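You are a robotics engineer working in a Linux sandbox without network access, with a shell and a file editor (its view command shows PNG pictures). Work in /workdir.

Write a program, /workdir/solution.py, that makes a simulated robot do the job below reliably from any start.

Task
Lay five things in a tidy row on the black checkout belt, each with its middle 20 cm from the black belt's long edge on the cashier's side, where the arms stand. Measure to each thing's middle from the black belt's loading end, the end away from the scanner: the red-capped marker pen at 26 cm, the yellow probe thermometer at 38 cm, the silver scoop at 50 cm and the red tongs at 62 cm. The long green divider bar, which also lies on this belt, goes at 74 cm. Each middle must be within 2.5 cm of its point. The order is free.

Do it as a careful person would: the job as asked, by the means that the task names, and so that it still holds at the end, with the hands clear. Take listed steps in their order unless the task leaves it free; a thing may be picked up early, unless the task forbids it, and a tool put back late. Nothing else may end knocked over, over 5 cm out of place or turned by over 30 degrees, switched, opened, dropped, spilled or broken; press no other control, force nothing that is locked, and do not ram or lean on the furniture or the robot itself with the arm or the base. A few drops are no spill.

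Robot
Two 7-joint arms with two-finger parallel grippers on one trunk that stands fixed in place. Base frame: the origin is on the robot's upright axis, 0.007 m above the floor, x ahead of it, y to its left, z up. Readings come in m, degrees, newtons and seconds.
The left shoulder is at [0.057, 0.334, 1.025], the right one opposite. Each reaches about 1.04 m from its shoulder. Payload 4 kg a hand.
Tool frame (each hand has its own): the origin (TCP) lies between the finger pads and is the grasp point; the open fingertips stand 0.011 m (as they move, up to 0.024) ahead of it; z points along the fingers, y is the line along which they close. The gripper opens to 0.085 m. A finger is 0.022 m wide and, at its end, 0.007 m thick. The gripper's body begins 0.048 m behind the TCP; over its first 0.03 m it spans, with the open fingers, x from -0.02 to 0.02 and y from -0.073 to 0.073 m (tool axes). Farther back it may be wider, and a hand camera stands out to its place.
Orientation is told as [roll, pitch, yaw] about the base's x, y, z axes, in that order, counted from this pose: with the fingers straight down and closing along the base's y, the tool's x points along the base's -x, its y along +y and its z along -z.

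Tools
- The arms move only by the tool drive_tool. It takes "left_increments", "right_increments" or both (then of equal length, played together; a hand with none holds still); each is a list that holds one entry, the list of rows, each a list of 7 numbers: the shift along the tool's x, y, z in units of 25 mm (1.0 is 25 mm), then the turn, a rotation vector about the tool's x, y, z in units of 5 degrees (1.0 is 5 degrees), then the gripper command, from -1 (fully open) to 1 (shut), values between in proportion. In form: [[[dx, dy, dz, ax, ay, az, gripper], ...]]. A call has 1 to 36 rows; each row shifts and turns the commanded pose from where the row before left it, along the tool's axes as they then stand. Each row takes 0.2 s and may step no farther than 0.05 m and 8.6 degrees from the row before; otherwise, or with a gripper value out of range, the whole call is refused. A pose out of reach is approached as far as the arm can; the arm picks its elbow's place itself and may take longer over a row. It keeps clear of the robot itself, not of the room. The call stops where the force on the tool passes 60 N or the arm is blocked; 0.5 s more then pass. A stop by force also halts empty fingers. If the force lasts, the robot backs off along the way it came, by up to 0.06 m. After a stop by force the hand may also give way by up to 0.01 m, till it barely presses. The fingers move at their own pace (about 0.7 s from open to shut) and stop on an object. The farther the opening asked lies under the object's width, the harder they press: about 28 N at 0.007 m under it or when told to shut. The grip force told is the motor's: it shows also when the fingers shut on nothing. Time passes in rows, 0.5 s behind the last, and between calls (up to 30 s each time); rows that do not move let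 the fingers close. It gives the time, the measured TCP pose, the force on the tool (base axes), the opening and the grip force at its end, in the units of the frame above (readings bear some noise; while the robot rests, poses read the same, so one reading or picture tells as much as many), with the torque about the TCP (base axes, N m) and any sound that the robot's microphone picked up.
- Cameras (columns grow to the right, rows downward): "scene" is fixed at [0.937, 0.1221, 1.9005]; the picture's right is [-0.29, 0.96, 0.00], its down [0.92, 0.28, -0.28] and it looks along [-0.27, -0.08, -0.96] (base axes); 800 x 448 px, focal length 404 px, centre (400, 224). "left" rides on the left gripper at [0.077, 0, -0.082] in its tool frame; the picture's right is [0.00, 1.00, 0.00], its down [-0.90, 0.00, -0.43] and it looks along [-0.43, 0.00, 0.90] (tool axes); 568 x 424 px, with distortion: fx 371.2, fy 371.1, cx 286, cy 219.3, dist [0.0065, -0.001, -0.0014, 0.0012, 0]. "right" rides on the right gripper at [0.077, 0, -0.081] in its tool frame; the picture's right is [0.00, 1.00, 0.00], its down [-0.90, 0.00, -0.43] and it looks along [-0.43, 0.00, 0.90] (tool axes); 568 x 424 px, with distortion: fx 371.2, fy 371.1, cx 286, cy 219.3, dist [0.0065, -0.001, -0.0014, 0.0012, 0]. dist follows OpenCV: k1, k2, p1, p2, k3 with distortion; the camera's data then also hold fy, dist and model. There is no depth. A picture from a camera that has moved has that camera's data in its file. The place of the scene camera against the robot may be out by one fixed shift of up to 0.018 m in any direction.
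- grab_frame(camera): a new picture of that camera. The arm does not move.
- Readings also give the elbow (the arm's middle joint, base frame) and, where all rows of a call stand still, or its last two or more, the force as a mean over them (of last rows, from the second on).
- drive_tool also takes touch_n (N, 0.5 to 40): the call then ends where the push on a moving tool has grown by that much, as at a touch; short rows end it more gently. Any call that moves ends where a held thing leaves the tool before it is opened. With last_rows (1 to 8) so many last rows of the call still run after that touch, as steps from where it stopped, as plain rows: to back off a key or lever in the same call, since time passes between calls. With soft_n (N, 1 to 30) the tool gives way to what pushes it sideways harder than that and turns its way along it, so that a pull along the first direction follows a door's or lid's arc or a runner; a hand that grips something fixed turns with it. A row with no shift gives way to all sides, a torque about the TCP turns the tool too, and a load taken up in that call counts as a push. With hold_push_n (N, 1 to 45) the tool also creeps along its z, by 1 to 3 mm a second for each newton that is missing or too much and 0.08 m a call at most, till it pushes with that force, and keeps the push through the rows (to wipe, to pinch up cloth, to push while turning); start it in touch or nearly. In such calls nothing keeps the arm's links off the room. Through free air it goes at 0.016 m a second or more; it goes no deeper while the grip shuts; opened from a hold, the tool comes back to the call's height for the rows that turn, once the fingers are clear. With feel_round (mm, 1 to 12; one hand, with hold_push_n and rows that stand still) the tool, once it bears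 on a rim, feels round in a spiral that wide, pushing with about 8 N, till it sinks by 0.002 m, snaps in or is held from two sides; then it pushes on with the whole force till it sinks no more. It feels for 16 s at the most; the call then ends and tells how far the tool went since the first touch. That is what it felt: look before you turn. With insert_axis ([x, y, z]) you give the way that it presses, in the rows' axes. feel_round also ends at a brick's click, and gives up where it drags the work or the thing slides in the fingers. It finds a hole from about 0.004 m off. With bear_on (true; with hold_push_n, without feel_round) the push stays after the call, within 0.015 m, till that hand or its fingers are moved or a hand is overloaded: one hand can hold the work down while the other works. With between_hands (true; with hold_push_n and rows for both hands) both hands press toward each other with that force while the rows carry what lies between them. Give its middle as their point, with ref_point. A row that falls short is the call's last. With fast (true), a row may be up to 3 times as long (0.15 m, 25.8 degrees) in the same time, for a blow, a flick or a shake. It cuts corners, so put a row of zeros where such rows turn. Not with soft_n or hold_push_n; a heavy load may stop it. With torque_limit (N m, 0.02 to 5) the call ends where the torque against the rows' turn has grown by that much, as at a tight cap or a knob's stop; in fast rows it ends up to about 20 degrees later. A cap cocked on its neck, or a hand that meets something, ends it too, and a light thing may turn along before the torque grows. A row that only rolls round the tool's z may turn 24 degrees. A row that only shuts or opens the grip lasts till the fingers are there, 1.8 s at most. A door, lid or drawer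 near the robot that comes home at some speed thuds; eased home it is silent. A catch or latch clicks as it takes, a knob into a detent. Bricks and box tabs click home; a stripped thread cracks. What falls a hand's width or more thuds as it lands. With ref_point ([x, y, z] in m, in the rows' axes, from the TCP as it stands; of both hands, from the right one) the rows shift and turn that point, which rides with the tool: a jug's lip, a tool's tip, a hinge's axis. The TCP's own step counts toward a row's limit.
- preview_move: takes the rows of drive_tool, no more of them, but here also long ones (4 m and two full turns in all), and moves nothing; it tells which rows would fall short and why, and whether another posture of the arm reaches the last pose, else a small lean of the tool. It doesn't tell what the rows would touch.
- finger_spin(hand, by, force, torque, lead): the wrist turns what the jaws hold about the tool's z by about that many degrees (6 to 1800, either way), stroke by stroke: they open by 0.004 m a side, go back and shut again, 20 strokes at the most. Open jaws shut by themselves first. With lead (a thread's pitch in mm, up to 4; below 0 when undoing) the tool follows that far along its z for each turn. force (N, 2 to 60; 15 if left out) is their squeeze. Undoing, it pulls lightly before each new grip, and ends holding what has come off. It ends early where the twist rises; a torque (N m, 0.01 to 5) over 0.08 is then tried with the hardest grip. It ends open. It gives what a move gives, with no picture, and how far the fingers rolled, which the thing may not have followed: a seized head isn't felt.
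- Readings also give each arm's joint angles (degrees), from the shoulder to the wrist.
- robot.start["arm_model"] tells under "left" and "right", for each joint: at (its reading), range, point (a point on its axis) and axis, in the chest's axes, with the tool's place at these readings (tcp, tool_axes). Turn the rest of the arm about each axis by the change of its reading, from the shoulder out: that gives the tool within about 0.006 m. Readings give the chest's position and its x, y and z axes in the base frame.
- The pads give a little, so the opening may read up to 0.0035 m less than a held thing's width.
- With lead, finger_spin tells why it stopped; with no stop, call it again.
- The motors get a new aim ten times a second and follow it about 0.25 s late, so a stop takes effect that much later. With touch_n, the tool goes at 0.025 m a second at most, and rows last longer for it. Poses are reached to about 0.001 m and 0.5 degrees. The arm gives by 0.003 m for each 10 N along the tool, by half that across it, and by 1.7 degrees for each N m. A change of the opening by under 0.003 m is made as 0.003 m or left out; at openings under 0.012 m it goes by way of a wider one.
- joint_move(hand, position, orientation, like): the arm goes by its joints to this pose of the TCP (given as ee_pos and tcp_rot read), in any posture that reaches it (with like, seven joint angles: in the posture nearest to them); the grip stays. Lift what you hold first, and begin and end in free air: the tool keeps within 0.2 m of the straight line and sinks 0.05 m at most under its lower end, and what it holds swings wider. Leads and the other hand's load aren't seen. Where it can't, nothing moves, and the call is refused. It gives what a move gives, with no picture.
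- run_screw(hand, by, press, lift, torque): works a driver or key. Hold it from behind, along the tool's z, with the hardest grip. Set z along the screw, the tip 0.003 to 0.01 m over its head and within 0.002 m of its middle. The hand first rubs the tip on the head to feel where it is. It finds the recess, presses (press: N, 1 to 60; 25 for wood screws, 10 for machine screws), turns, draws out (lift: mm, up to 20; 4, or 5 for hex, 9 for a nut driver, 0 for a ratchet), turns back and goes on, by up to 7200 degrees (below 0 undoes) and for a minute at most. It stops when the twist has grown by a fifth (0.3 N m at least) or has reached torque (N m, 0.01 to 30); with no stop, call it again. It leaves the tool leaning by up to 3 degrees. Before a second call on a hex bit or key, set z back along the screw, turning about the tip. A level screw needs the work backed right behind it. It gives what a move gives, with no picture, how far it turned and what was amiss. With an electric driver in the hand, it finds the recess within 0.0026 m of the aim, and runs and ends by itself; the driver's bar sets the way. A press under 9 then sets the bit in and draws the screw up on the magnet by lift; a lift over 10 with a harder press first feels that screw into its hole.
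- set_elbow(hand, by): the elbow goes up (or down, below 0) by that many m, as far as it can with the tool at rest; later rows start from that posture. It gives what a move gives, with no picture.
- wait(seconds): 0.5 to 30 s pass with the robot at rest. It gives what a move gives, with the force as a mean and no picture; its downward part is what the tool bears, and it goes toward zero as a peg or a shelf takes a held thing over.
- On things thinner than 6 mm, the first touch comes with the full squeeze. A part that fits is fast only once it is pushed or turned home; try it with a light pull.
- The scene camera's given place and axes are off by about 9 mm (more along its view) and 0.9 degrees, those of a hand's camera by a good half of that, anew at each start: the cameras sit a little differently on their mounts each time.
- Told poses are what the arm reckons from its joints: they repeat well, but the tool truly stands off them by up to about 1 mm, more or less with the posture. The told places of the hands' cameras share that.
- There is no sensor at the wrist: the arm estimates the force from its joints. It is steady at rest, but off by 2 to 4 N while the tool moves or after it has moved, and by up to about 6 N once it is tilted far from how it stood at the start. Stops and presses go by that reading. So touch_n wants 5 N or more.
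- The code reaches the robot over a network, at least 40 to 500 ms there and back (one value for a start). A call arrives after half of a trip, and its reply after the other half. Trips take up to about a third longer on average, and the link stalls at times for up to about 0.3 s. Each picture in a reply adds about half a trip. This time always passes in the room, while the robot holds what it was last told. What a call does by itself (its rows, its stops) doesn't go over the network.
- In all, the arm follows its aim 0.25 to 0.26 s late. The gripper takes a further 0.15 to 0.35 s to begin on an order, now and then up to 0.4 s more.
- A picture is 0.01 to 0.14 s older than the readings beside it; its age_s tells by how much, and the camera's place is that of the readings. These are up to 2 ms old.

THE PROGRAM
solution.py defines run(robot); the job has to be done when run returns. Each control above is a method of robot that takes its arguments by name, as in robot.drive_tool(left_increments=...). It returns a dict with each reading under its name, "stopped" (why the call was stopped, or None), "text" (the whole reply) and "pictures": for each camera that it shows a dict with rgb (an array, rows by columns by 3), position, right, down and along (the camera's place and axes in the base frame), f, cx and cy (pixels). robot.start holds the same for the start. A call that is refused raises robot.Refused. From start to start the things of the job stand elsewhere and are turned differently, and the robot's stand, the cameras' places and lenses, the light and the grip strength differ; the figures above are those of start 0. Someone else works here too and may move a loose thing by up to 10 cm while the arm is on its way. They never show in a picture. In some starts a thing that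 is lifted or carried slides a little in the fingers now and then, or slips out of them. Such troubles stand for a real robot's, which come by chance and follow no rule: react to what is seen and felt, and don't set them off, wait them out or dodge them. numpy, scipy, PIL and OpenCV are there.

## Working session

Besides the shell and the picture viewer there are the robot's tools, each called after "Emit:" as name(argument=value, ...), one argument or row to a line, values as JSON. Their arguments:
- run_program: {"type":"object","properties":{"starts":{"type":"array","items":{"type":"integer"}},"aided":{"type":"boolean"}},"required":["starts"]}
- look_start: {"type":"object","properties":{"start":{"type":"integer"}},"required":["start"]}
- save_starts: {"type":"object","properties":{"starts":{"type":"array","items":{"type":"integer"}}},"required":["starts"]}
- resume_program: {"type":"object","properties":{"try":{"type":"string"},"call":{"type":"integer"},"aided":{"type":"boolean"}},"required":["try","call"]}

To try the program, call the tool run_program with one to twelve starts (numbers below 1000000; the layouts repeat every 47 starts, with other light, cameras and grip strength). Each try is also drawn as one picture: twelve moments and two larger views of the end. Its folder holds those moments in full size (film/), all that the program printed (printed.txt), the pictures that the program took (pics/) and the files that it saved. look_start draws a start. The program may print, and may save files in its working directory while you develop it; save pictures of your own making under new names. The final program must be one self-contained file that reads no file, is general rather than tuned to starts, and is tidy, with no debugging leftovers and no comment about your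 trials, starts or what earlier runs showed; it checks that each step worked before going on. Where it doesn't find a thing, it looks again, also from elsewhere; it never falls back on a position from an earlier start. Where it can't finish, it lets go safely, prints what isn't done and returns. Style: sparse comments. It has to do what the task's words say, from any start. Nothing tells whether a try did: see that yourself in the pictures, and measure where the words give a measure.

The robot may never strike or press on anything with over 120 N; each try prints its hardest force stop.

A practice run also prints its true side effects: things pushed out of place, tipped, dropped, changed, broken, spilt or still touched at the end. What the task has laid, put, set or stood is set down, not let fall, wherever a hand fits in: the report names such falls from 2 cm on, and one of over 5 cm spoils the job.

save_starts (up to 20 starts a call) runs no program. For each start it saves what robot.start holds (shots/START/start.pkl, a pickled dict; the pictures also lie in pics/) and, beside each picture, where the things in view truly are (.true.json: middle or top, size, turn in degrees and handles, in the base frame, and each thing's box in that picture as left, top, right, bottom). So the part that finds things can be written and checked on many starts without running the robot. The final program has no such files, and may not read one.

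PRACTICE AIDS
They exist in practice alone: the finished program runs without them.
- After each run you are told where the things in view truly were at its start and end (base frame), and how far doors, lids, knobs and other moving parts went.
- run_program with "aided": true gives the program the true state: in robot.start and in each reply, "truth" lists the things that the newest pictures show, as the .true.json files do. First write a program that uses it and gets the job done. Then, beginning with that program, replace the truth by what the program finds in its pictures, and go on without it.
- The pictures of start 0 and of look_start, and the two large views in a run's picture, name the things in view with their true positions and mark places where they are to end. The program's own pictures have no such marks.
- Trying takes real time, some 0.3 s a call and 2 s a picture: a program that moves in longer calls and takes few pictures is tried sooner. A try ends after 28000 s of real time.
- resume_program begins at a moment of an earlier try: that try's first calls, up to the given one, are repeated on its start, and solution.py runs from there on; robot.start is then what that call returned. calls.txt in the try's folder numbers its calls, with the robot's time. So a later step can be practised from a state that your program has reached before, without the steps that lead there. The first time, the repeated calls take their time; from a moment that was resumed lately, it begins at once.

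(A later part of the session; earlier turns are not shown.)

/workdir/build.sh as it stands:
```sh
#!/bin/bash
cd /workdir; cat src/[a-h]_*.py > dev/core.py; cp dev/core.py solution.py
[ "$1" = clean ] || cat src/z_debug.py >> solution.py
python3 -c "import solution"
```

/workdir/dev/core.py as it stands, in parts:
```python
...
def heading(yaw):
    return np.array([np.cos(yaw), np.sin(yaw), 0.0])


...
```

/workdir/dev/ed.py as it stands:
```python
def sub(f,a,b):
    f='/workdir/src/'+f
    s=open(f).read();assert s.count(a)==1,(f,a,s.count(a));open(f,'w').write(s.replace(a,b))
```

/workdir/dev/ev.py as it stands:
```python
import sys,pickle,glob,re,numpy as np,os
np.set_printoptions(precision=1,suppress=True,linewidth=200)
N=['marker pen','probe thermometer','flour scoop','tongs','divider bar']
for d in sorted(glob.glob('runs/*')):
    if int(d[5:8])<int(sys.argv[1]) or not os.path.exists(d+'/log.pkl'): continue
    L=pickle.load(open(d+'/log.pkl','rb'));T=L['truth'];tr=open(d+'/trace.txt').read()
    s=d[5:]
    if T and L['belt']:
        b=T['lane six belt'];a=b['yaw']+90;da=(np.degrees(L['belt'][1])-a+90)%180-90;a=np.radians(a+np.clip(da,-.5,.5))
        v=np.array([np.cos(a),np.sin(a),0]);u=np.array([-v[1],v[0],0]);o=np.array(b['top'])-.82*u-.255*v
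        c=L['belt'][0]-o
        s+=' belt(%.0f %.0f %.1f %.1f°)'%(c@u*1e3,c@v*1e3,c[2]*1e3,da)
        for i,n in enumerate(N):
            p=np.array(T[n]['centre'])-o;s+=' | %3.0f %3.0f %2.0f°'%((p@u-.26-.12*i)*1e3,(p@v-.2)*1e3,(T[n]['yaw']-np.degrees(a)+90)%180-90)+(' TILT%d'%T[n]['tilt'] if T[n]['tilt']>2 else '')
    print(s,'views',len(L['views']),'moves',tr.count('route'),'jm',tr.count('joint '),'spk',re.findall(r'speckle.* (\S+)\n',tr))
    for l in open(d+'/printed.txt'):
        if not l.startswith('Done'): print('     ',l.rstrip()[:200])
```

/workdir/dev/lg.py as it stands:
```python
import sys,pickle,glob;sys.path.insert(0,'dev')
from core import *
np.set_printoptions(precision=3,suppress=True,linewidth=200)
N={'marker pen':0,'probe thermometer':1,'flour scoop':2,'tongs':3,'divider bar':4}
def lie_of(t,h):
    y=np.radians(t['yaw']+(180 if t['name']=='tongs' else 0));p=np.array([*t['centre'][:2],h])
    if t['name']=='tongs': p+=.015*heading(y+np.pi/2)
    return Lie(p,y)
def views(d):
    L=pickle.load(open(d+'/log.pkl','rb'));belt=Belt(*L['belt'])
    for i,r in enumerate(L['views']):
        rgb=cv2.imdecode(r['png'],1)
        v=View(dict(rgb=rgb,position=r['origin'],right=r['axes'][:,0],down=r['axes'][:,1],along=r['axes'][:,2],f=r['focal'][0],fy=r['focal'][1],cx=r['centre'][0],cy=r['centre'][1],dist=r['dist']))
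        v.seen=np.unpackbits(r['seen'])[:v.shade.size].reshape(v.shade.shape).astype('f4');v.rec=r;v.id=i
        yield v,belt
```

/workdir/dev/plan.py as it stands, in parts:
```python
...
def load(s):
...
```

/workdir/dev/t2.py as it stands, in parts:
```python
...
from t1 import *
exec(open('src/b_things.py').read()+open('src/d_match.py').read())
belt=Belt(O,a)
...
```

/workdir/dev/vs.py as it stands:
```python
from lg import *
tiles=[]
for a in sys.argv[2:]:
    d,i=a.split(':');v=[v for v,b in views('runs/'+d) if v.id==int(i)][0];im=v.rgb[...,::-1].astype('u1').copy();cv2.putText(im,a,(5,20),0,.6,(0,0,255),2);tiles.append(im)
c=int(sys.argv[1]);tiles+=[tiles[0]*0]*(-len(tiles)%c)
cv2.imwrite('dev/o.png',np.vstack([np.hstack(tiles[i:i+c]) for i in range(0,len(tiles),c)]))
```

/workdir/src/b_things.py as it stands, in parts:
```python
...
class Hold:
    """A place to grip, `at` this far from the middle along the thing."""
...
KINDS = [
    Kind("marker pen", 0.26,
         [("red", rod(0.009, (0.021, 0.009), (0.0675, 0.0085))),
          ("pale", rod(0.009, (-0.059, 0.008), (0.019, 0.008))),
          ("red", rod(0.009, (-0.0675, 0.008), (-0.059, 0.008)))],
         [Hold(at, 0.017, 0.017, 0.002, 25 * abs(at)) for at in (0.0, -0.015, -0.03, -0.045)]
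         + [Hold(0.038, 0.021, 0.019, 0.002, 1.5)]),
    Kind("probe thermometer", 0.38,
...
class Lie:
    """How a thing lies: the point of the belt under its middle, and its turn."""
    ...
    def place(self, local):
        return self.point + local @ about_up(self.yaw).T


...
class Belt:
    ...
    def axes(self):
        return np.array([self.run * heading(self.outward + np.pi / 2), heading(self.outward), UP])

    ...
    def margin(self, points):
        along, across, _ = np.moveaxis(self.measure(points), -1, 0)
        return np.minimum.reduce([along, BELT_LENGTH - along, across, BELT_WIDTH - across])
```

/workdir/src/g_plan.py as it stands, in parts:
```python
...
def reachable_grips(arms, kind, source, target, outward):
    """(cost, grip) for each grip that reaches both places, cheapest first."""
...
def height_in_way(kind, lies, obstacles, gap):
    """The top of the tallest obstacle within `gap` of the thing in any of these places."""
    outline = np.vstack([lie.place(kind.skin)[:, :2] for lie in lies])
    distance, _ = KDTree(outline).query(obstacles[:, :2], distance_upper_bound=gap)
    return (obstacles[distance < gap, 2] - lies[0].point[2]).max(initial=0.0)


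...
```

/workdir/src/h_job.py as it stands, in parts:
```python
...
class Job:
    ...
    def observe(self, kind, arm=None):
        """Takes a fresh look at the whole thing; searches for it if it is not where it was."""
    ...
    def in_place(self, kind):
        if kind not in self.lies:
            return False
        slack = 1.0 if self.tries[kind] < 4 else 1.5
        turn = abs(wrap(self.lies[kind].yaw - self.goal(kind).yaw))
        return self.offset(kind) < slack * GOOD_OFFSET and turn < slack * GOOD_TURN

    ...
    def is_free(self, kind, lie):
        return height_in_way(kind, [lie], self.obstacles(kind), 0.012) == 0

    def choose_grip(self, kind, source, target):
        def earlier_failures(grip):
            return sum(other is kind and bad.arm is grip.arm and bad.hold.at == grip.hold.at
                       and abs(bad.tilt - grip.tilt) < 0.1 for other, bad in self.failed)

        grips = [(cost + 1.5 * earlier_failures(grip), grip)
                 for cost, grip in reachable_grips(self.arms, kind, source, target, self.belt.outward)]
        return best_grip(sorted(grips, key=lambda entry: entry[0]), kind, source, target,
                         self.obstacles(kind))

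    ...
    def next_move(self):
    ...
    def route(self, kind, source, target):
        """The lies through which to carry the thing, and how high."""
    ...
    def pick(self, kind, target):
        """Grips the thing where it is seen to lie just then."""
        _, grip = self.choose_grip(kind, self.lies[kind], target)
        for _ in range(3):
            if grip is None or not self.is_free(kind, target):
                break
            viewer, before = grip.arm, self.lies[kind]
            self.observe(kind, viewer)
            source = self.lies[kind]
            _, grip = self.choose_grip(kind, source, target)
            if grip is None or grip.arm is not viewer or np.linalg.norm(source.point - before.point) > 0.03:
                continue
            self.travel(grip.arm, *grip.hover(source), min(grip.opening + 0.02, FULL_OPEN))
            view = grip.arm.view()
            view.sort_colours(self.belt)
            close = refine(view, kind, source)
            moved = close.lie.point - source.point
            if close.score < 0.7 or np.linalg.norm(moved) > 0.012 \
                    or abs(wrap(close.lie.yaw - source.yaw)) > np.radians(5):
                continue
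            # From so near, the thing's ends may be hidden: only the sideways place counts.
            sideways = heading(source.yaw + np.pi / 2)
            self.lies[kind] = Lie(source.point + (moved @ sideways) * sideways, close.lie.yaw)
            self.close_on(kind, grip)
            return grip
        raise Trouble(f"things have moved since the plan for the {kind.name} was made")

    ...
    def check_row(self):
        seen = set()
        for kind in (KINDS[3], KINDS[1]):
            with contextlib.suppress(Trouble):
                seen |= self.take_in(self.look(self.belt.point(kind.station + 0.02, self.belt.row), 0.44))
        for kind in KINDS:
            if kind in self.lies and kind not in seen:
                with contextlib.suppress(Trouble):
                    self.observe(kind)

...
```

Emit:
run_program(
  starts=[141,143,144,145,162,163,164,165,166,169,170,171],
  aided=true,
)

```text
start 141: the program ran to its end; ended at 200 s after 100 calls; force stops 0; side effects: none; picture: runs/012_start141/film.png
truly, at the start (base frame, m): marker pen middle [0.853, -0.094, 0.885], turned 2.0 degrees; lane six belt top [0.802, 0.292, 0.876], turned -88.0 degrees; probe thermometer middle [0.765, -0.01, 0.886], turned 2.0 degrees; flour scoop middle [0.78, 0.074, 0.896], turned 2.0 degrees; tongs middle [0.783, 0.266, 0.891], turned -178.0 degrees; divider bar middle [0.841, 0.363, 0.893], turned 2.0 degrees; thermometer key middle [0.678, -0.012, 0.9], slid to -0.0 (shut 0.0, open 0.004)
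truly, at the end (base frame, m): marker pen middle [0.763, -0.269, 0.885], turned 2.0 degrees; lane six belt top [0.802, 0.292, 0.876], turned -88.0 degrees; probe thermometer middle [0.758, -0.148, 0.886], turned 2.0 degrees; flour scoop middle [0.755, -0.027, 0.896], turned 2.0 degrees; tongs middle [0.749, 0.083, 0.891], turned -179.0 degrees; divider bar middle [0.747, 0.211, 0.893], turned 2.0 degrees
truly, parts that move: thermometer key slides from 0 (shut) to 4 (open) mm: -0 at the start, -0 to -0 on the way, -0 at the end
Done: marker pen 2 mm from its point.
Done: probe thermometer 2 mm from its point.
Done: scoop 4 mm from its point.
Done: tongs 2 mm from its point.
Done: divider bar 3 mm from its point.

start 143: the program ran to its end; ended at 263 s after 115 calls; force stops 0; side effects: none; picture: runs/012_start143/film.png
truly, at the start (base frame, m): marker pen middle [0.662, 0.174, 0.887], turned 5.0 degrees; lane six belt top [0.775, 0.391, 0.878], turned -85.0 degrees; probe thermometer middle [0.748, 0.324, 0.888], turned 5.0 degrees; flour scoop middle [0.777, 0.396, 0.899], turned 5.0 degrees; tongs middle [0.679, 0.472, 0.893], turned -175.0 degrees; divider bar middle [0.779, 0.595, 0.895], turned 5.0 degrees; thermometer key middle [0.662, 0.317, 0.902], slid to -0.0 (shut 0.0, open 0.004)
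truly, at the end (base frame, m): marker pen middle [0.765, -0.175, 0.887], turned 5.0 degrees; lane six belt top [0.775, 0.391, 0.878], turned -85.0 degrees; probe thermometer middle [0.757, -0.054, 0.888], turned 5.0 degrees; flour scoop middle [0.747, 0.067, 0.899], turned 5.0 degrees; tongs middle [0.734, 0.18, 0.893], turned -176.0 degrees; divider bar middle [0.727, 0.307, 0.895], turned 5.0 degrees
truly, parts that move: thermometer key slides from 0 (shut) to 4 (open) mm: -0 at the start, -0 to -0 on the way, -0 at the end
Trying again: the tongs slipped from the fingers.
Done: marker pen 4 mm from its point.
Done: probe thermometer 3 mm from its point.
Done: scoop 1 mm from its point.
Done: tongs 3 mm from its point.
Done: divider bar 2 mm from its point.

start 144: the program ran to its end; ended at 217 s after 108 calls; force stops 0; side effects: none; picture: runs/012_start144/film.png
truly, at the start (base frame, m): marker pen middle [0.913, -0.191, 0.892], turned -1.0 degrees; lane six belt top [0.795, 0.056, 0.883], turned -91.0 degrees; probe thermometer middle [0.77, -0.139, 0.893], turned -1.0 degrees; flour scoop middle [0.898, -0.039, 0.904], turned -1.0 degrees; tongs middle [0.858, 0.091, 0.898], turned 179.0 degrees; divider bar middle [0.874, 0.465, 0.9], turned -1.0 degrees; thermometer key middle [0.683, -0.138, 0.907], slid to -0.0 (shut 0.0, open 0.004)
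truly, at the end (base frame, m): marker pen middle [0.733, -0.504, 0.892], turned -1.0 degrees; lane six belt top [0.795, 0.056, 0.883], turned -91.0 degrees; probe thermometer middle [0.735, -0.382, 0.893], turned 0.0 degrees; flour scoop middle [0.737, -0.263, 0.904], turned -1.0 degrees; tongs middle [0.734, -0.148, 0.898], turned 178.0 degrees; divider bar middle [0.738, -0.023, 0.9], turned -1.0 degrees; thermometer key middle [0.648, -0.382, 0.907], slid to -0.0 (shut 0.0, open 0.004)
truly, parts that move: thermometer key slides from 0 (shut) to 4 (open) mm: -0 at the start, -0 to -0 on the way, -0 at the end
Done: marker pen 2 mm from its point.
Done: probe thermometer 2 mm from its point.
Done: scoop 2 mm from its point.
Done: tongs 5 mm from its point.
Done: divider bar 1 mm from its point.

start 145: the program ran to its end; ended at 409 s after 177 calls; force stops 0; side effects: none; picture: runs/012_start145/film.png
truly, at the start (base frame, m): marker pen middle [0.784, 0.029, 0.889], turned 7.0 degrees; lane six belt top [0.798, 0.361, 0.88], turned -83.0 degrees; probe thermometer middle [0.841, 0.083, 0.89], turned 7.0 degrees; flour scoop middle [0.833, 0.178, 0.9], turned 7.0 degrees; tongs middle [0.758, 0.322, 0.895], turned -173.0 degrees; divider bar middle [0.842, 0.5, 0.897], turned 7.0 degrees
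truly, at the end (base frame, m): marker pen middle [0.808, -0.203, 0.889], turned 7.0 degrees; lane six belt top [0.798, 0.361, 0.88], turned -83.0 degrees; probe thermometer middle [0.841, 0.083, 0.89], turned 7.0 degrees; flour scoop middle [0.736, 0.496, 0.9], turned 7.0 degrees; tongs middle [0.766, 0.149, 0.895], turned -174.0 degrees; divider bar middle [0.757, 0.276, 0.897], turned 7.0 degrees
truly, parts that move: thermometer key slides from 0 (shut) to 4 (open) mm: -0 at the start, -0 to -0 on the way, -0 at the end
Trying again: things have moved since the plan for the probe thermometer was made.
Trying again: things have moved since the plan for the probe thermometer was made.
Trying again: things have moved since the plan for the probe thermometer was made.
Trying again: things have moved since the plan for the probe thermometer was made.
Trying again: things have moved since the plan for the probe thermometer was made.
Trying again: things have moved since the plan for the probe thermometer was made.
Trying again: things have moved since the plan for the probe thermometer was made.
Trying again: things have moved since the plan for the probe thermometer was made.
Done: marker pen 2 mm from its point.
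Not done: probe thermometer 173 mm from its point.
Not done: scoop 461 mm from its point.
Done: tongs 3 mm from its point.
Done: divider bar 0 mm from its point.

start 162: the program ran to its end; ended at 238 s after 104 calls; force stops 0; side effects: none; picture: runs/012_start162/film.png
truly, at the start (base frame, m): marker pen middle [0.683, 0.088, 0.899], turned -5.0 degrees; lane six belt top [0.828, 0.245, 0.89], turned -95.0 degrees; probe thermometer middle [0.87, 0.197, 0.9], turned -5.0 degrees; flour scoop middle [0.869, 0.282, 0.911], turned -5.0 degrees; tongs middle [0.779, 0.428, 0.905], turned 175.0 degrees; divider bar middle [0.805, 0.56, 0.907], turned -5.0 degrees
truly, at the end (base frame, m): marker pen middle [0.721, -0.31, 0.899], turned -5.0 degrees; lane six belt top [0.828, 0.245, 0.89], turned -95.0 degrees; probe thermometer middle [0.732, -0.189, 0.9], turned -5.0 degrees; flour scoop middle [0.743, -0.071, 0.911], turned -5.0 degrees; tongs middle [0.75, 0.043, 0.905], turned 174.0 degrees; divider bar middle [0.765, 0.169, 0.907], turned -5.0 degrees; thermometer key middle [0.645, -0.181, 0.914], slid to -0.0 (shut 0.0, open 0.004)
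truly, parts that move: thermometer key slides from 0 (shut) to 4 (open) mm: -0 at the start, -0 to -0 on the way, -0 at the end
Done: marker pen 4 mm from its point.
Done: probe thermometer 2 mm from its point.
Done: scoop 2 mm from its point.
Done: tongs 6 mm from its point.
Done: divider bar 1 mm from its point.

start 163: the program ran to its end; ended at 217 s after 105 calls; force stops 0; side effects: none; picture: runs/012_start163/film.png
truly, at the start (base frame, m): marker pen middle [0.681, -0.064, 0.903], turned -2.0 degrees; lane six belt top [0.839, 0.241, 0.894], turned -92.0 degrees; probe thermometer middle [0.784, 0.131, 0.904], turned -2.0 degrees; flour scoop middle [0.822, 0.224, 0.915], turned -2.0 degrees; tongs middle [0.834, 0.336, 0.909], turned 178.0 degrees; divider bar middle [0.8, 0.513, 0.911], turned -2.0 degrees; thermometer key middle [0.697, 0.135, 0.918], slid to -0.0 (shut 0.0, open 0.004)
truly, at the end (base frame, m): marker pen middle [0.759, -0.317, 0.903], turned -2.0 degrees; lane six belt top [0.839, 0.241, 0.894], turned -92.0 degrees; probe thermometer middle [0.765, -0.195, 0.904], turned -3.0 degrees; flour scoop middle [0.772, -0.077, 0.915], turned -2.0 degrees; tongs middle [0.772, 0.037, 0.909], turned 177.0 degrees; divider bar middle [0.782, 0.164, 0.911], turned -2.0 degrees; thermometer key middle [0.678, -0.191, 0.918], slid to -0.0 (shut 0.0, open 0.004)
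truly, parts that move: thermometer key slides from 0 (shut) to 4 (open) mm: -0 at the start, -0 to -0 on the way, -0 at the end
Done: marker pen 4 mm from its point.
Done: probe thermometer 3 mm from its point.
Done: scoop 7 mm from its point.
Done: tongs 5 mm from its point.
Done: divider bar 0 mm from its point.

start 164: the program ran to its end; ended at 232 s after 112 calls; force stops 0; side effects: none; picture: runs/012_start164/film.png
truly, at the start (base frame, m): marker pen middle [0.718, -0.128, 0.896], turned 4.0 degrees; lane six belt top [0.769, 0.324, 0.887], turned -86.0 degrees; probe thermometer middle [0.737, 0.017, 0.897], turned 4.0 degrees; flour scoop middle [0.868, 0.148, 0.908], turned 4.0 degrees; tongs middle [0.698, 0.294, 0.902], turned -176.0 degrees; divider bar middle [0.713, 0.626, 0.904], turned 4.0 degrees
truly, at the end (base frame, m): marker pen middle [0.757, -0.24, 0.896], turned 5.0 degrees; lane six belt top [0.769, 0.324, 0.887], turned -86.0 degrees; probe thermometer middle [0.75, -0.119, 0.897], turned 5.0 degrees; flour scoop middle [0.74, -0.001, 0.908], turned 4.0 degrees; tongs middle [0.726, 0.112, 0.902], turned -175.0 degrees; divider bar middle [0.718, 0.239, 0.904], turned 4.0 degrees
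truly, parts that move: thermometer key slides from 0 (shut) to 4 (open) mm: -0 at the start, -0 to -0 on the way, -0 at the end
Done: marker pen 1 mm from its point.
Done: probe thermometer 2 mm from its point.
Done: scoop 3 mm from its point.
Done: tongs 5 mm from its point.
Done: divider bar 2 mm from its point.

start 165: the program ran to its end; ended at 249 s after 108 calls; force stops 0; side effects: none; picture: runs/012_start165/film.png
truly, at the start (base frame, m): marker pen middle [0.966, -0.093, 0.891], turned 5.0 degrees; lane six belt top [0.817, 0.111, 0.882], turned -85.0 degrees; probe thermometer middle [0.824, -0.036, 0.892], turned 5.0 degrees; flour scoop middle [0.752, 0.063, 0.903], turned 5.0 degrees; tongs middle [0.839, 0.235, 0.897], turned -175.0 degrees; divider bar middle [0.86, 0.485, 0.899], turned 5.0 degrees; thermometer key middle [0.737, -0.042, 0.906], slid to -0.0 (shut 0.0, open 0.004)
truly, at the end (base frame, m): marker pen middle [0.806, -0.455, 0.891], turned 5.0 degrees; lane six belt top [0.817, 0.111, 0.882], turned -85.0 degrees; probe thermometer middle [0.797, -0.334, 0.892], turned 5.0 degrees; flour scoop middle [0.788, -0.214, 0.903], turned 5.0 degrees; tongs middle [0.776, -0.102, 0.897], turned -176.0 degrees; divider bar middle [0.768, 0.024, 0.899], turned 4.0 degrees; thermometer key middle [0.711, -0.341, 0.906], slid to -0.0 (shut 0.0, open 0.004)
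truly, parts that move: thermometer key slides from 0 (shut) to 4 (open) mm: -0 at the start, -0 to -0 on the way, -0 at the end
Done: marker pen 5 mm from its point.
Done: probe thermometer 4 mm from its point.
Done: scoop 5 mm from its point.
Done: tongs 9 mm from its point.
Done: divider bar 6 mm from its point.

start 166: the program ran to its end; ended at 226 s after 105 calls; force stops 0; side effects: none; picture: runs/012_start166/film.png
truly, at the start (base frame, m): marker pen middle [0.954, -0.282, 0.901], turned -6.0 degrees; lane six belt top [0.861, 0.15, 0.892], turned -96.0 degrees; probe thermometer middle [0.939, -0.088, 0.902], turned -6.0 degrees; flour scoop middle [0.836, 0.001, 0.913], turned -6.0 degrees; tongs middle [0.898, 0.069, 0.907], turned 174.0 degrees; divider bar middle [0.931, 0.381, 0.909], turned -6.0 degrees
truly, at the end (base frame, m): marker pen middle [0.747, -0.403, 0.901], turned -6.0 degrees; lane six belt top [0.861, 0.15, 0.892], turned -96.0 degrees; probe thermometer middle [0.761, -0.283, 0.902], turned -6.0 degrees; flour scoop middle [0.775, -0.162, 0.913], turned -5.0 degrees; tongs middle [0.781, -0.051, 0.907], turned 171.0 degrees; divider bar middle [0.798, 0.075, 0.909], turned -6.0 degrees; thermometer key middle [0.675, -0.274, 0.916], slid to -0.0 (shut 0.0, open 0.004)
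truly, parts that move: thermometer key slides from 0 (shut) to 4 (open) mm: -0 at the start, -0 to -0 on the way, -0 at the end
Done: marker pen 0 mm from its point.
Done: probe thermometer 1 mm from its point.
Done: scoop 1 mm from its point.
Done: tongs 2 mm from its point.
Done: divider bar 2 mm from its point.

start 169: the program ran to its end; ended at 225 s after 116 calls; force stops 0; side effects: none; picture: runs/012_start169/film.png
truly, at the start (base frame, m): marker pen middle [0.877, -0.115, 0.888], turned -5.0 degrees; lane six belt top [0.84, 0.231, 0.879], turned -95.0 degrees; probe thermometer middle [0.889, 0.015, 0.889], turned -5.0 degrees; flour scoop middle [0.866, 0.147, 0.9], turned -5.0 degrees; tongs middle [0.78, 0.246, 0.894], turned 175.0 degrees; divider bar middle [0.79, 0.435, 0.896], turned -5.0 degrees
truly, at the end (base frame, m): marker pen middle [0.736, -0.321, 0.889], turned -6.0 degrees; lane six belt top [0.84, 0.231, 0.879], turned -95.0 degrees; probe thermometer middle [0.748, -0.202, 0.889], turned -5.0 degrees; flour scoop middle [0.758, -0.082, 0.9], turned -4.0 degrees; tongs middle [0.765, 0.03, 0.894], turned 174.0 degrees; divider bar middle [0.781, 0.158, 0.896], turned -5.0 degrees; thermometer key middle [0.661, -0.194, 0.903], slid to -0.0 (shut 0.0, open 0.004)
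truly, parts that move: thermometer key slides from 0 (shut) to 4 (open) mm: -0 at the start, -0 to -0 on the way, -0 at the end
Trying again: the fingers did not close on the marker pen.
Done: marker pen 2 mm from its point.
Done: probe thermometer 2 mm from its point.
Done: scoop 2 mm from its point.
Done: tongs 3 mm from its point.
Done: divider bar 4 mm from its point.

start 170: the program ran to its end; ended at 249 s after 118 calls; force stops 0; side effects: none; picture: runs/012_start170/film.png
truly, at the start (base frame, m): marker pen middle [0.731, 0.071, 0.887], turned 5.0 degrees; lane six belt top [0.789, 0.242, 0.878], turned -85.0 degrees; probe thermometer middle [0.888, 0.128, 0.887], turned 5.0 degrees; flour scoop middle [0.809, 0.216, 0.898], turned 5.0 degrees; tongs middle [0.677, 0.328, 0.892], turned -175.0 degrees; divider bar middle [0.696, 0.459, 0.894], turned 5.0 degrees
truly, at the end (base frame, m): marker pen middle [0.781, -0.324, 0.887], turned 5.0 degrees; lane six belt top [0.789, 0.242, 0.878], turned -85.0 degrees; probe thermometer middle [0.772, -0.204, 0.887], turned 4.0 degrees; flour scoop middle [0.764, -0.082, 0.898], turned 6.0 degrees; tongs middle [0.749, 0.029, 0.893], turned -176.0 degrees; divider bar middle [0.743, 0.157, 0.894], turned 5.0 degrees; thermometer key middle [0.685, -0.211, 0.901], slid to -0.0 (shut 0.0, open 0.004)
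truly, parts that move: thermometer key slides from 0 (shut) to 4 (open) mm: -0 at the start, -0 to -0 on the way, -0 at the end
Trying again: the tongs slipped from the fingers.
Done: marker pen 2 mm from its point.
Done: probe thermometer 3 mm from its point.
Done: scoop 2 mm from its point.
Done: tongs 4 mm from its point.
Done: divider bar 1 mm from its point.

start 171: the program ran to its end; ended at 213 s after 104 calls; force stops 0; side effects: none; picture: runs/012_start171/film.png
truly, at the start (base frame, m): marker pen middle [0.742, -0.118, 0.893], turned -4.0 degrees; lane six belt top [0.827, 0.206, 0.884], turned -94.0 degrees; probe thermometer middle [0.681, 0.063, 0.894], turned -4.0 degrees; flour scoop middle [0.784, 0.131, 0.905], turned -4.0 degrees; tongs middle [0.737, 0.294, 0.899], turned 176.0 degrees; divider bar middle [0.908, 0.465, 0.901], turned -4.0 degrees; thermometer key middle [0.594, 0.07, 0.908], slid to -0.0 (shut 0.0, open 0.004)
truly, at the end (base frame, m): marker pen middle [0.73, -0.351, 0.893], turned -4.0 degrees; lane six belt top [0.827, 0.206, 0.884], turned -94.0 degrees; probe thermometer middle [0.74, -0.23, 0.894], turned -4.0 degrees; flour scoop middle [0.75, -0.112, 0.905], turned -4.0 degrees; tongs middle [0.753, 0.001, 0.899], turned 174.0 degrees; divider bar middle [0.769, 0.129, 0.901], turned -4.0 degrees; thermometer key middle [0.654, -0.224, 0.908], slid to -0.0 (shut 0.0, open 0.004)
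truly, parts that move: thermometer key slides from 0 (shut) to 4 (open) mm: -0 at the start, -0 to -0 on the way, -0 at the end
Done: marker pen 2 mm from its point.
Done: probe thermometer 2 mm from its point.
Done: scoop 3 mm from its point.
Done: tongs 4 mm from its point.
Done: divider bar 2 mm from its point.
```

```bash
cd /workdir && python3 dev/ev.py 12 | cut -c1-170 | grep -v Trying
```

```text
012_start141 belt(1 1 -0.7 -0.4°) |   0  -0  0° |   1  -2  0° |   2  -1  0° |  -7  -4 -1° |   1  -2  0° views 22 moves 5 jm 2 spk ['0.0000', '0.0000', '0.0945']
012_start143 belt(-1 -1 -1.5 -0.3°) |  -3  -2  0° |  -2   0  0° |  -1   0  0° |  -7  -3 -1° |   0   0  0° views 26 moves 6 jm 2 spk ['0.0000', '0.0050', '0.0978']
012_start144 belt(1 -1 0.4 0.3°) |  -1   0 -0° |   1   0  1° |   0   1 -0° |  -5  -3 -1° |   0  -1 -0° views 25 moves 5 jm 2 spk ['0.0000', '0.0000', '0.0991']
012_start145 belt(1 -1 -0.5 -0.1°) |  -1  -3  0° | 159  64  0° | 461  10  0° |  -7  -2 -1° |   1   4  0° views 48 moves 5 jm 2 spk ['0.0000', '0.0000', '0.0912']
      Not done: probe thermometer 173 mm from its point.
      Not done: scoop 461 mm from its point.
012_start162 belt(-2 1 0.1 -0.4°) |  -3   1  0° |  -1   0  0° |  -3   0  0° |  -8  -4 -1° |  -2  -1  0° views 24 moves 5 jm 2 spk ['0.0000', '0.0000', '0.0975']
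012_start163 belt(1 -0 -0.3 -0.4°) |  -1  -2  0° |   1  -1 -1° |  -0   1  0° |  -7  -4 -1° |   1   1  0° views 24 moves 5 jm 2 spk ['0.0000', '0.0000', '0.0749']
012_start164 belt(-1 1 0.0 0.4°) |  -1  -0  1° |  -0   2  1° |  -2   1 -0° |  -8  -4  1° |  -1  -2 -0° views 27 moves 5 jm 2 spk ['0.0000', '0.0000', '0.1149']
012_start165 belt(-2 -1 -0.7 -0.5°) |  -3  -1  0° |  -2   0  0° |  -2   1  0° |  -9  -3 -1° |  -3  -1 -1° views 25 moves 5 jm 2 spk ['0.0000', '0.0000', '0.0783']
012_start166 belt(-1 2 -0.1 0.1°) |  -2  -2 -0° |  -1  -0 -0° |   1   1  1° |  -8  -4 -3° |  -1   0 -0° views 24 moves 5 jm 2 spk ['0.0000', '0.0000', '0.1098']
012_start169 belt(1 -1 -0.1 0.1°) |   1  -1 -1° TILT90 |   1   1 -0° |   1   0  1° |  -7  -2 -1° |   2   2 -0° views 26 moves 5 jm 2 spk ['0.0000', '0.0000', '0.0878']
012_start170 belt(-1 -0 -0.9 0.0°) |  -3  -3 -0° |  -3  -1 -1° |  -1   2  1° |  -9  -3 -1° |  -1   2 -0° views 27 moves 6 jm 2 spk ['0.0000', '0.0000', '0.0923']
012_start171 belt(-1 1 0.0 -0.2°) |  -3  -1  0° |  -1  -0  0° |  -3   1  0° | -10  -4 -2° |  -1   3  0° views 24 moves 5 jm 2 spk ['0.0000', '0.0000', '0.1074']
```

```bash
cd /workdir && grep -n "NEXT" runs/012_start145/trace.txt | cut -c1-100; awk '/NEXT \(.probe/{c++} c==1' runs/012_start145/trace.txt | cut -c1-170 | head -40; grep -n "probe" runs/012_start145/trace.txt | head -12 | cut -c1-150; grep speckle runs/012_start143/trace.txt
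```

```text
64:  59.4 NEXT ('marker pen', array([0.26, 0.2 , 0.  ])) 0.3s
91:  85.9 NEXT ('probe thermometer', array([0.38, 0.2 , 0.  ])) 0.0s
113: 110.0 NEXT ('probe thermometer', array([0.38, 0.2 , 0.  ])) 0.0s
134: 134.8 NEXT ('probe thermometer', array([0.38, 0.2 , 0.  ])) 0.0s
155: 159.8 NEXT ('probe thermometer', array([0.38, 0.2 , 0.  ])) 0.0s
176: 184.7 NEXT ('probe thermometer', array([0.38, 0.2 , 0.  ])) 0.0s
197: 209.5 NEXT ('probe thermometer', array([0.38, 0.2 , 0.  ])) 0.0s
218: 234.0 NEXT ('probe thermometer', array([0.38, 0.2 , 0.  ])) 0.0s
239: 258.4 NEXT ('probe thermometer', array([0.38, 0.2 , 0.  ])) 0.0s
260: 283.0 NEXT ('tongs', array([0.84 , 0.235, 0.   ])) 0.0s
292: 311.9 NEXT ('divider bar', array([0.74, 0.2 , 0.  ])) 0.0s
323: 339.6 NEXT ('scoop', array([0.96, 0.21, 0.  ])) 0.0s
352: 365.2 NEXT ('tongs', array([0.627, 0.2  , 0.   ])) 0.0s
382: 391.1 NEXT None 0.0s
398: 406.2 NEXT None 0.0s
  85.9 NEXT ('probe thermometer', array([0.38, 0.2 , 0.  ])) 0.0s
  85.9 grip probe thermometer 0.66 ('left', -0.055, 0.003, 35, 0.01, 0) 0.0s
  89.4    #39 drive right [0.5008, -0.4307, 1.2245] [0.1, 25.0, -179.6] F [1.1, 0.0, 0.2] w 0.0852 q [ 1  2 21 77 -9 77 20] el 1.4449   
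  93.0    #40 drive left [0.7635, 0.0753, 1.0386] [-0.1, 29.9, -173.2] F [-1.2, 0.3, -1.0] w 0.0852 q [ 27  46   1  47  17  63 -37] el 1.319   
  93.0 mount [1.043 2.299 4.404] contrast 0.67
  93.0 VIEW 9 left
  93.0 refine 9 probe thermometer 0.97 1.00 [0.839 0.083 0.88 ] 6.5 ERR -1.9 0.2 -0.5
  93.0 refine 9 scoop 0.98 0.95 [0.831 0.177 0.88 ] 6.5 ERR -1.9 -0.3 -0.5
  93.0 grip probe thermometer 0.66 ('right', -0.055, 0.003, 35, 0.01, 0) 0.0s
  97.7    #42 drive left [0.4998, 0.4307, 1.2247] [0.3, 25.2, 179.9] F [-0.4, 0.3, -0.1] w 0.0852 q [-13   2   6  77  -9  77  19] el 1.4449   
 101.9    #43 drive right [0.7532, 0.0726, 1.0316] [-0.2, 34.8, -173.3] F [0.5, -0.1, 0.1] w 0.0852 q [ 40  51  12  39   8  59 -30] el 1.287   
 101.9 VIEW 10 right
 101.9 refine 10 probe thermometer 0.98 1.00 [0.841 0.083 0.88 ] 7.0 ERR 0.1 0.2 -0.0
 101.9 refine 10 scoop 0.97 0.93 [0.835 0.18  0.88 ] 7.5 ERR 2.1 1.6 0.5
 101.9 grip probe thermometer 0.66 ('left', -0.055, 0.003, 35, 0.01, 0) 0.0s
 106.4    #45 drive right [0.4999, -0.4298, 1.2245] [-0.1, 25.3, 180.0] F [-0.8, 0.1, 0.5] w 0.0852 q [ 1  2 20 78 -9 77 19] el 1.445   
 110.0    #46 drive left [0.7639, 0.0758, 1.0377] [0.0, 29.8, -173.1] F [0.5, -0.4, -1.0] w 0.0852 q [ 27  46   1  47  17  63 -37] el 1.3191   
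 110.0 VIEW 11 left
 110.0 refine 11 probe thermometer 0.98 1.00 [0.838 0.083 0.88 ] 6.5 ERR -2.7 0.2 -0.5
 110.0 refine 11 scoop 0.98 0.95 [0.831 0.177 0.88 ] 6.5 ERR -1.9 -0.4 -0.5
 110.0 grip probe thermometer 0.65 ('right', -0.055, 0.003, 35, 0.01, 0) 0.0s
 110.0 grip probe thermometer 0.65 ('right', -0.055, 0.003, 35, 0.01, 0) 0.0s
31:  31.1 refine 4 probe thermometer 0.99 1.00 [0.842 0.084 0.885] 7.0 ERR 0.9 0.6 -0.0
39:  38.2 refine 5 probe thermometer 0.98 1.00 [0.835 0.085 0.885] 7.0 ERR -5.9 2.6 -0.0
55:  59.4 refine 4 probe thermometer 0.99 1.00 [0.843 0.086 0.88 ] 7.0 ERR 2.1 2.6 -0.0
58:  59.4 refine 5 probe thermometer 0.98 1.00 [0.836 0.084 0.88 ] 7.0 ERR -4.7 1.4 -0.0
69:  63.8 refine 6 probe thermometer 0.99 0.97 [0.841 0.083 0.88 ] 7.0 ERR 0.1 0.2 -0.0
90:  85.9 grip probe thermometer 0.66 ('left', -0.055, 0.003, 35, 0.01, 0) 0.0s
91:  85.9 NEXT ('probe thermometer', array([0.38, 0.2 , 0.  ])) 0.0s
92:  85.9 grip probe thermometer 0.66 ('left', -0.055, 0.003, 35, 0.01, 0) 0.0s
97:  93.0 refine 9 probe thermometer 0.97 1.00 [0.839 0.083 0.88 ] 6.5 ERR -1.9 0.2 -0.5
99:  93.0 grip probe thermometer 0.66 ('right', -0.055, 0.003, 35, 0.01, 0) 0.0s
103: 101.9 refine 10 probe thermometer 0.98 1.00 [0.841 0.083 0.88 ] 7.0 ERR 0.1 0.2 -0.0
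105: 101.9 grip probe thermometer 0.66 ('left', -0.055, 0.003, 35, 0.01, 0) 0.0s
  22.4 speckle 0 (-0.092, -0.064) 0.0000
  22.4 speckle 1 (-0.092, -0.064) 0.0050
  25.5 speckle 2 (0.0, 0.3) 0.0978
```

```bash
cd /workdir && cat > /tmp/e4.py <<'E'
import sys; sys.path.insert(0,'/workdir/dev')
from ed import sub
sub('h_job.py','''        _, grip = self.choose_grip(kind, self.lies[kind], target)
        for _ in range(3):
            if grip is None or not self.is_free(kind, target):
                break
            viewer, before = grip.arm, self.lies[kind]
            self.observe(kind, viewer)
            source = self.lies[kind]
            _, grip = self.choose_grip(kind, source, target)
            if grip is None or grip.arm is not viewer or np.linalg.norm(source.point - before.point) > 0.03:
                continue
''','''        for _ in range(3):
            before = self.lies[kind]
            _, grip = self.choose_grip(kind, before, target)
            if grip is None or not self.is_free(kind, target):
                break
            self.observe(kind, grip.arm)
            source = self.lies[kind]
            _, grip = self.choose_grip(kind, source, target, grip.arm)
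            if grip is None or np.linalg.norm(source.point - before.point) > 0.03:
                continue
''')
sub('h_job.py','''    def choose_grip(self, kind, source, target):''','''    def choose_grip(self, kind, source, target, arm=None):''')
sub('h_job.py','''        grips = [(cost + 1.5 * earlier_failures(grip), grip)
                 for cost, grip in reachable_grips(self.arms, kind, source, target, self.belt.outward)]
''','''        grips = reachable_grips([arm] if arm else self.arms, kind, source, target, self.belt.outward)
        grips = [(cost + 1.5 * earlier_failures(grip), grip) for cost, grip in grips]
''')
E
python3 /tmp/e4.py && ./build.sh; python3 dev/vs.py 2 012_start143:0 012_start143:1 012_start169:7 012_start169:8; grep -n "VIEW\|TRUE marker\|refine.*marker" runs/012_start169/trace.txt | sed -n 5,32p | cut -c1-140
```

```text
27:  27.9 refine 3 marker pen 0.94 1.00 [ 0.876 -0.116  0.885] -4.8 ERR -1.1 -0.9 0.2
34:  35.5 VIEW 4 left
35:  35.5 refine 4 marker pen 0.94 1.00 [ 0.873 -0.106  0.885] -4.8 ERR -5.1 9.1 0.2
42:  39.9 VIEW 5 left
57:  59.0 refine 3 marker pen 0.93 1.00 [ 0.878 -0.114  0.879] -4.8 ERR 0.9 1.1 0.2
59:  59.0 refine 4 marker pen 0.94 1.00 [ 0.876 -0.108  0.879] -4.8 ERR -1.9 7.1 0.2
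73:  67.5 VIEW 6 right
74:  67.5 refine 6 marker pen 0.97 1.00 [ 0.878 -0.114  0.879] -4.8 ERR 1.3 1.1 0.2
78:  69.6 VIEW 7 right
79:  69.6 refine 7 marker pen 0.98 0.88 [ 0.879 -0.114  0.879] -4.8 ERR 2.1 1.1 0.2
82:  74.3       TRUE marker pen [0.839, -0.037, 0.889] 24.0 90
90:  80.8 VIEW 8 right
91:  80.8 refine 8 marker pen 0.00 1.00 [ 0.878 -0.114  0.879] -4.8 ERR 4.7 -86.4 -28.8
92:  80.8 refine 8 marker pen 0.97 1.00 [ 0.839 -0.038  0.879] 24.1 ERR -0.0 -1.0 0.1
96:  83.1 VIEW 9 right
97:  83.1 refine 9 marker pen 0.98 1.00 [ 0.839 -0.037  0.879] 24.6 ERR -0.0 -0.2 0.6
101:  85.5 VIEW 10 right
102:  85.5 refine 10 marker pen 0.98 1.00 [ 0.84  -0.037  0.879] 24.6 ERR 0.8 -0.2 0.6
108:  93.4       TRUE marker pen [0.839, -0.037, 0.919] 24.0 90
110:  96.9       TRUE marker pen [0.736, -0.321, 0.918] -6.0 90
112:  99.0       TRUE marker pen [0.736, -0.321, 0.894] -6.0 90
114: 100.0       TRUE marker pen [0.736, -0.321, 0.889] -6.0 90
118: 105.9 VIEW 11 right
119: 105.9 refine 11 marker pen 0.98 1.00 [ 0.737 -0.321  0.879] -5.4 ERR 0.6 0.2 0.6
125: 112.9 VIEW 12 left
130: 115.0 VIEW 13 left
146: 134.3 VIEW 14 left
147: 134.3 refine 14 marker pen 0.98 1.00 [ 0.737 -0.318  0.879] -5.4 ERR 0.6 3.0 0.6
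```

View /workdir/dev/o.png

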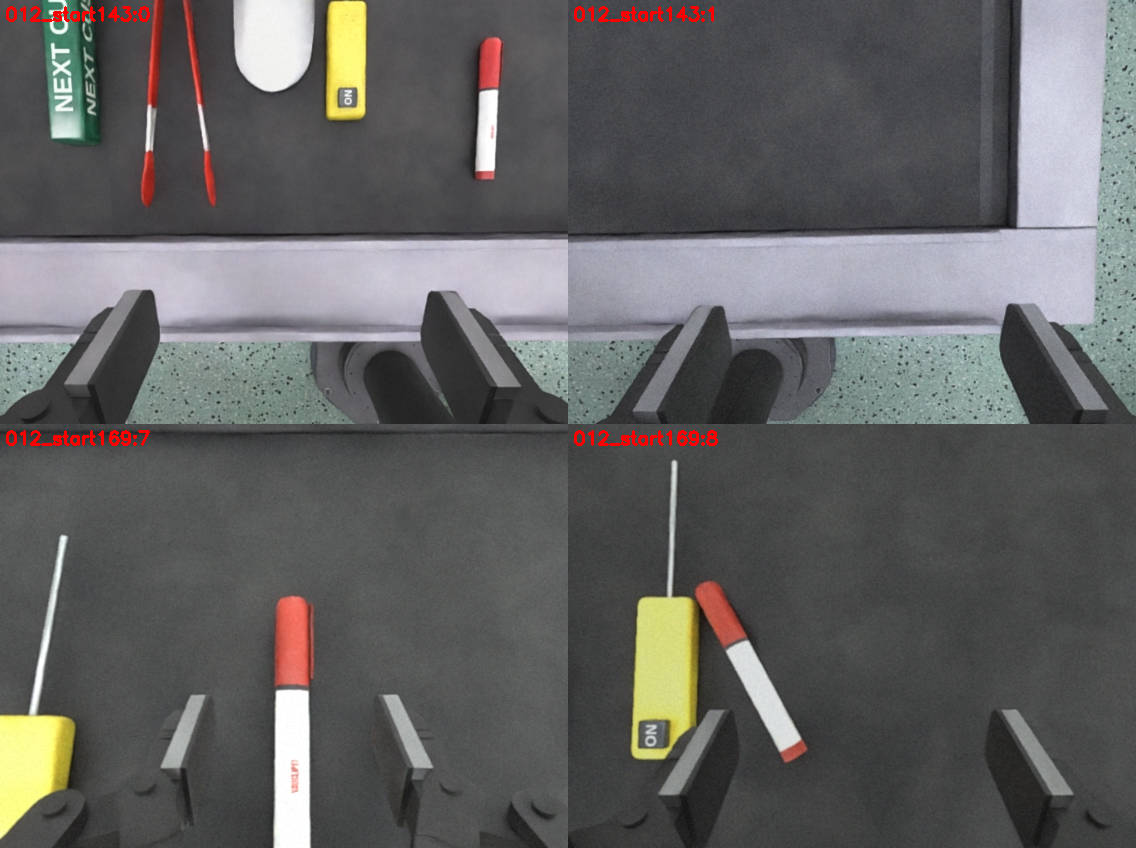

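```bash
cd /workdir && cat > dev/flush.py <<'E'
from plan import *
def go(job,rng):
    log=[]
    for _ in range(30):
        m=job.next_move()
        if not m: break
        k,tg=m;job.tries[k]+=1
        c,g=job.choose_grip(k,job.lies[k],tg);st,lift=job.route(k,job.lies[k],tg)
        log.append('%s%s:%.1f@%d/%d'%(k.name[:5],g.arm.side[0].upper(),c,g.hold.at*1000,np.degrees(g.tilt))+('^%.3f'%lift if lift>.0301 else ''));job.lies[k]=tg
    return all(job.in_place(k) for k in KINDS),log
a,b=KINDS[int(sys.argv[1])],KINDS[int(sys.argv[2])];rng=np.random.default_rng(0);bad=n=0
for s in (0,4,25,34):
    for off in np.arange(-.09,.03,.012):
        job=load(s);B=job.lies[b];u=job.belt.axes[0]*np.sign(a.station-b.station)
        for d in np.arange(.01,.12,.001):
            l=Lie(B.point+off*heading(B.yaw)+d*u,job.lies[a].yaw)
            if height_in_way(a,[l],B.place(b.skin),float(sys.argv[3]))==0 and d>.025: break
        if job.belt.margin(l.place(a.skin)).min()<0.003: continue
        job.lies[a]=l;ok,log=go(job,rng);n+=1;bad+=not ok
        if not ok or '-v' in sys.argv: print(s,'%.3f %.3f'%(off,d),ok,log[:3],flush=True)
print(n,bad)
E
python3 dev/flush.py 0 1 0.002 | tail -n 15
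cat > /tmp/e5.py <<'E'
import sys; sys.path.insert(0,'/workdir/dev')
from ed import sub
sub('b_things.py','''for at in (0.0, -0.015, -0.03, -0.045)]
         + [Hold(0.038, 0.021, 0.019, 0.002, 1.5)]),''','''for at in (0.0, -0.02, -0.04, -0.055, -0.068)]
         + [Hold(at, 0.021, 0.019, 0.002, 40 * at) for at in (0.038, 0.055, 0.068)]),''')
E
python3 /tmp/e5.py && ./build.sh && python3 dev/flush.py 0 1 0.002 -v
```

```text
40 0
0 -0.090 0.030 True ['markeR:1.0@-40/25', 'probeR:0.4@-55/25', 'scoopL:0.1@-10/29']
0 -0.078 0.030 True ['markeR:1.4@-55/25', 'probeR:0.4@-55/25', 'scoopL:0.1@-10/29']
0 -0.066 0.030 True ['markeR:1.7@-68/25', 'probeR:0.4@-55/25', 'scoopL:0.1@-10/29']
0 -0.054 0.030 True ['markeR:3.3@-68/10', 'probeR:0.4@-55/25', 'scoopL:0.1@-10/29']
0 -0.042 0.030 True ['markeR:8.5@68/29', 'probeR:0.4@-55/25', 'scoopL:0.1@-10/29']
0 -0.030 0.029 True ['markeR:9.1@55/29', 'probeR:0.4@-55/25', 'scoopL:0.1@-10/29']
0 -0.018 0.029 True ['markeR:9.1@55/29', 'probeR:0.4@-55/25', 'scoopL:0.1@-10/29']
0 -0.006 0.029 True ['markeR:8.5@38/29', 'probeR:0.4@-55/25', 'scoopL:0.1@-10/29']
0 0.006 0.029 True ['markeR:8.5@38/29', 'probeR:0.4@-55/25', 'scoopL:0.1@-10/29']
0 0.018 0.029 True ['markeR:8.6@38/35', 'probeR:0.4@-55/25', 'scoopL:0.1@-10/29']
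4 -0.090 0.030 True ['markeR:1.0@-40/25', 'probeR:0.7@-55/35', 'scoopL:0.1@-10/29']
4 -0.078 0.030 True ['markeR:1.4@-55/25', 'probeR:0.7@-55/35', 'scoopL:0.1@-10/29']
4 -0.066 0.030 True ['markeR:1.7@-68/25', 'probeR:0.7@-55/35', 'scoopL:0.1@-10/29']
4 -0.054 0.030 True ['markeR:3.4@-68/25', 'probeR:0.7@-55/35', 'scoopL:0.1@-10/29']
4 -0.042 0.030 True ['markeR:11.4@68/45', 'probeR:0.7@-55/35', 'scoopL:0.1@-10/29']
4 -0.030 0.029 True ['markeR:11.5@68/50', 'probeR:0.7@-55/35', 'scoopL:0.1@-10/29']
4 -0.018 0.029 True ['markeR:10.5@55/50', 'probeR:0.7@-55/35', 'scoopL:0.1@-10/29']
4 -0.006 0.029 True ['markeR:10.2@38/50', 'probeR:0.7@-55/35', 'scoopL:0.1@-10/29']
4 0.006 0.029 True ['markeR:10.5@38/50', 'probeR:0.7@-55/35', 'scoopL:0.1@-10/29']
4 0.018 0.029 True ['markeR:10.9@38/55', 'probeR:0.7@-55/35', 'scoopL:0.1@-10/29']
25 -0.090 0.030 True ['markeR:1.1@-40/29', 'probeR:1.5@-25/45', 'scoopR:1.0@-10/40']
25 -0.078 0.030 True ['markeR:1.4@-55/25', 'probeR:1.5@-25/45', 'scoopR:1.0@-10/40']
25 -0.066 0.030 True ['markeR:1.7@-68/25', 'probeR:1.5@-25/45', 'scoopR:1.0@-10/40']
25 -0.054 0.030 True ['markeR:3.6@-68/29', 'probeR:1.5@-25/45', 'scoopR:1.0@-10/40']
25 -0.042 0.030 True ['markeR:13.4@68/45', 'probeR:1.5@-25/45', 'scoopR:1.0@-10/40']
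25 -0.030 0.029 True ['markeR:12.4@68/55', 'probeR:1.5@-25/45', 'scoopR:1.0@-10/40']
25 -0.018 0.029 True ['markeR:11.8@55/55', 'probeR:1.5@-25/45', 'scoopR:1.0@-10/40']
25 -0.006 0.029 True ['markeR:11.3@38/55', 'probeR:1.5@-25/45', 'scoopR:1.0@-10/40']
25 0.006 0.029 True ['markeR:11.4@38/55', 'probeR:1.5@-25/45', 'scoopR:1.0@-10/40']
25 0.018 0.029 True ['markeR:11.8@38/59', 'probeR:1.5@-25/45', 'scoopR:1.0@-10/40']
34 -0.090 0.030 True ['markeL:4.5@-55/50', 'probeL:10.2@-10/29', 'scoopL:0.5@-10/40']
34 -0.078 0.030 True ['markeL:4.9@-68/50', 'probeL:10.2@-10/29', 'scoopL:0.5@-10/40']
34 -0.066 0.030 True ['markeL:5.4@-68/50', 'probeL:10.2@-10/29', 'scoopL:0.5@-10/40']
34 -0.054 0.030 True ['markeL:12.9@68/29', 'probeL:10.2@-10/29', 'scoopL:0.5@-10/40']
34 -0.042 0.030 True ['markeL:7.9@68/29', 'probeL:10.2@-10/29', 'scoopL:0.5@-10/40']
34 -0.030 0.029 True ['markeL:9.1@68/35', 'probeL:10.2@-10/29', 'scoopL:0.5@-10/40']
34 -0.018 0.029 True ['markeL:8.3@38/29', 'probeL:10.2@-10/29', 'scoopL:0.5@-10/40']
34 -0.006 0.029 True ['markeL:7.9@38/35', 'probeL:10.2@-10/29', 'scoopL:0.5@-10/40']
34 0.006 0.029 True ['markeL:7.8@38/35', 'probeL:10.2@-10/29', 'scoopL:0.5@-10/40']
34 0.018 0.029 True ['markeL:7.7@38/35', 'probeL:10.2@-10/29', 'scoopL:0.5@-10/40']
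40 0
```

```bash
cd /workdir && sed -i 's/np.arange(-.09,.03,.012)/np.arange(-.09,.1,.02)/' dev/flush.py && (for p in "1 2" "2 3"; do echo $p; timeout 280 python3 dev/flush.py $p 0.005; done > /tmp/p1.txt & for p in "3 4" "1 0"; do echo $p; timeout 280 python3 dev/flush.py $p 0.005; done > /tmp/p2.txt; wait); cat /tmp/p1.txt /tmp/p2.txt | cut -c1-150
```

```text
1 2
40 0
2 3
40 0
3 4
35 0
1 0
31 0
```

```bash
cd /workdir && cat > /tmp/e6.py <<'E'
import sys; sys.path.insert(0,'/workdir/dev')
from ed import sub
sub('h_job.py','''            if kind in self.lies and kind not in seen:''','''            if kind in self.lies and not (kind in seen and self.in_place(kind)):''')
E
python3 /tmp/e6.py && ./build.sh
```

```text
(no output)
```

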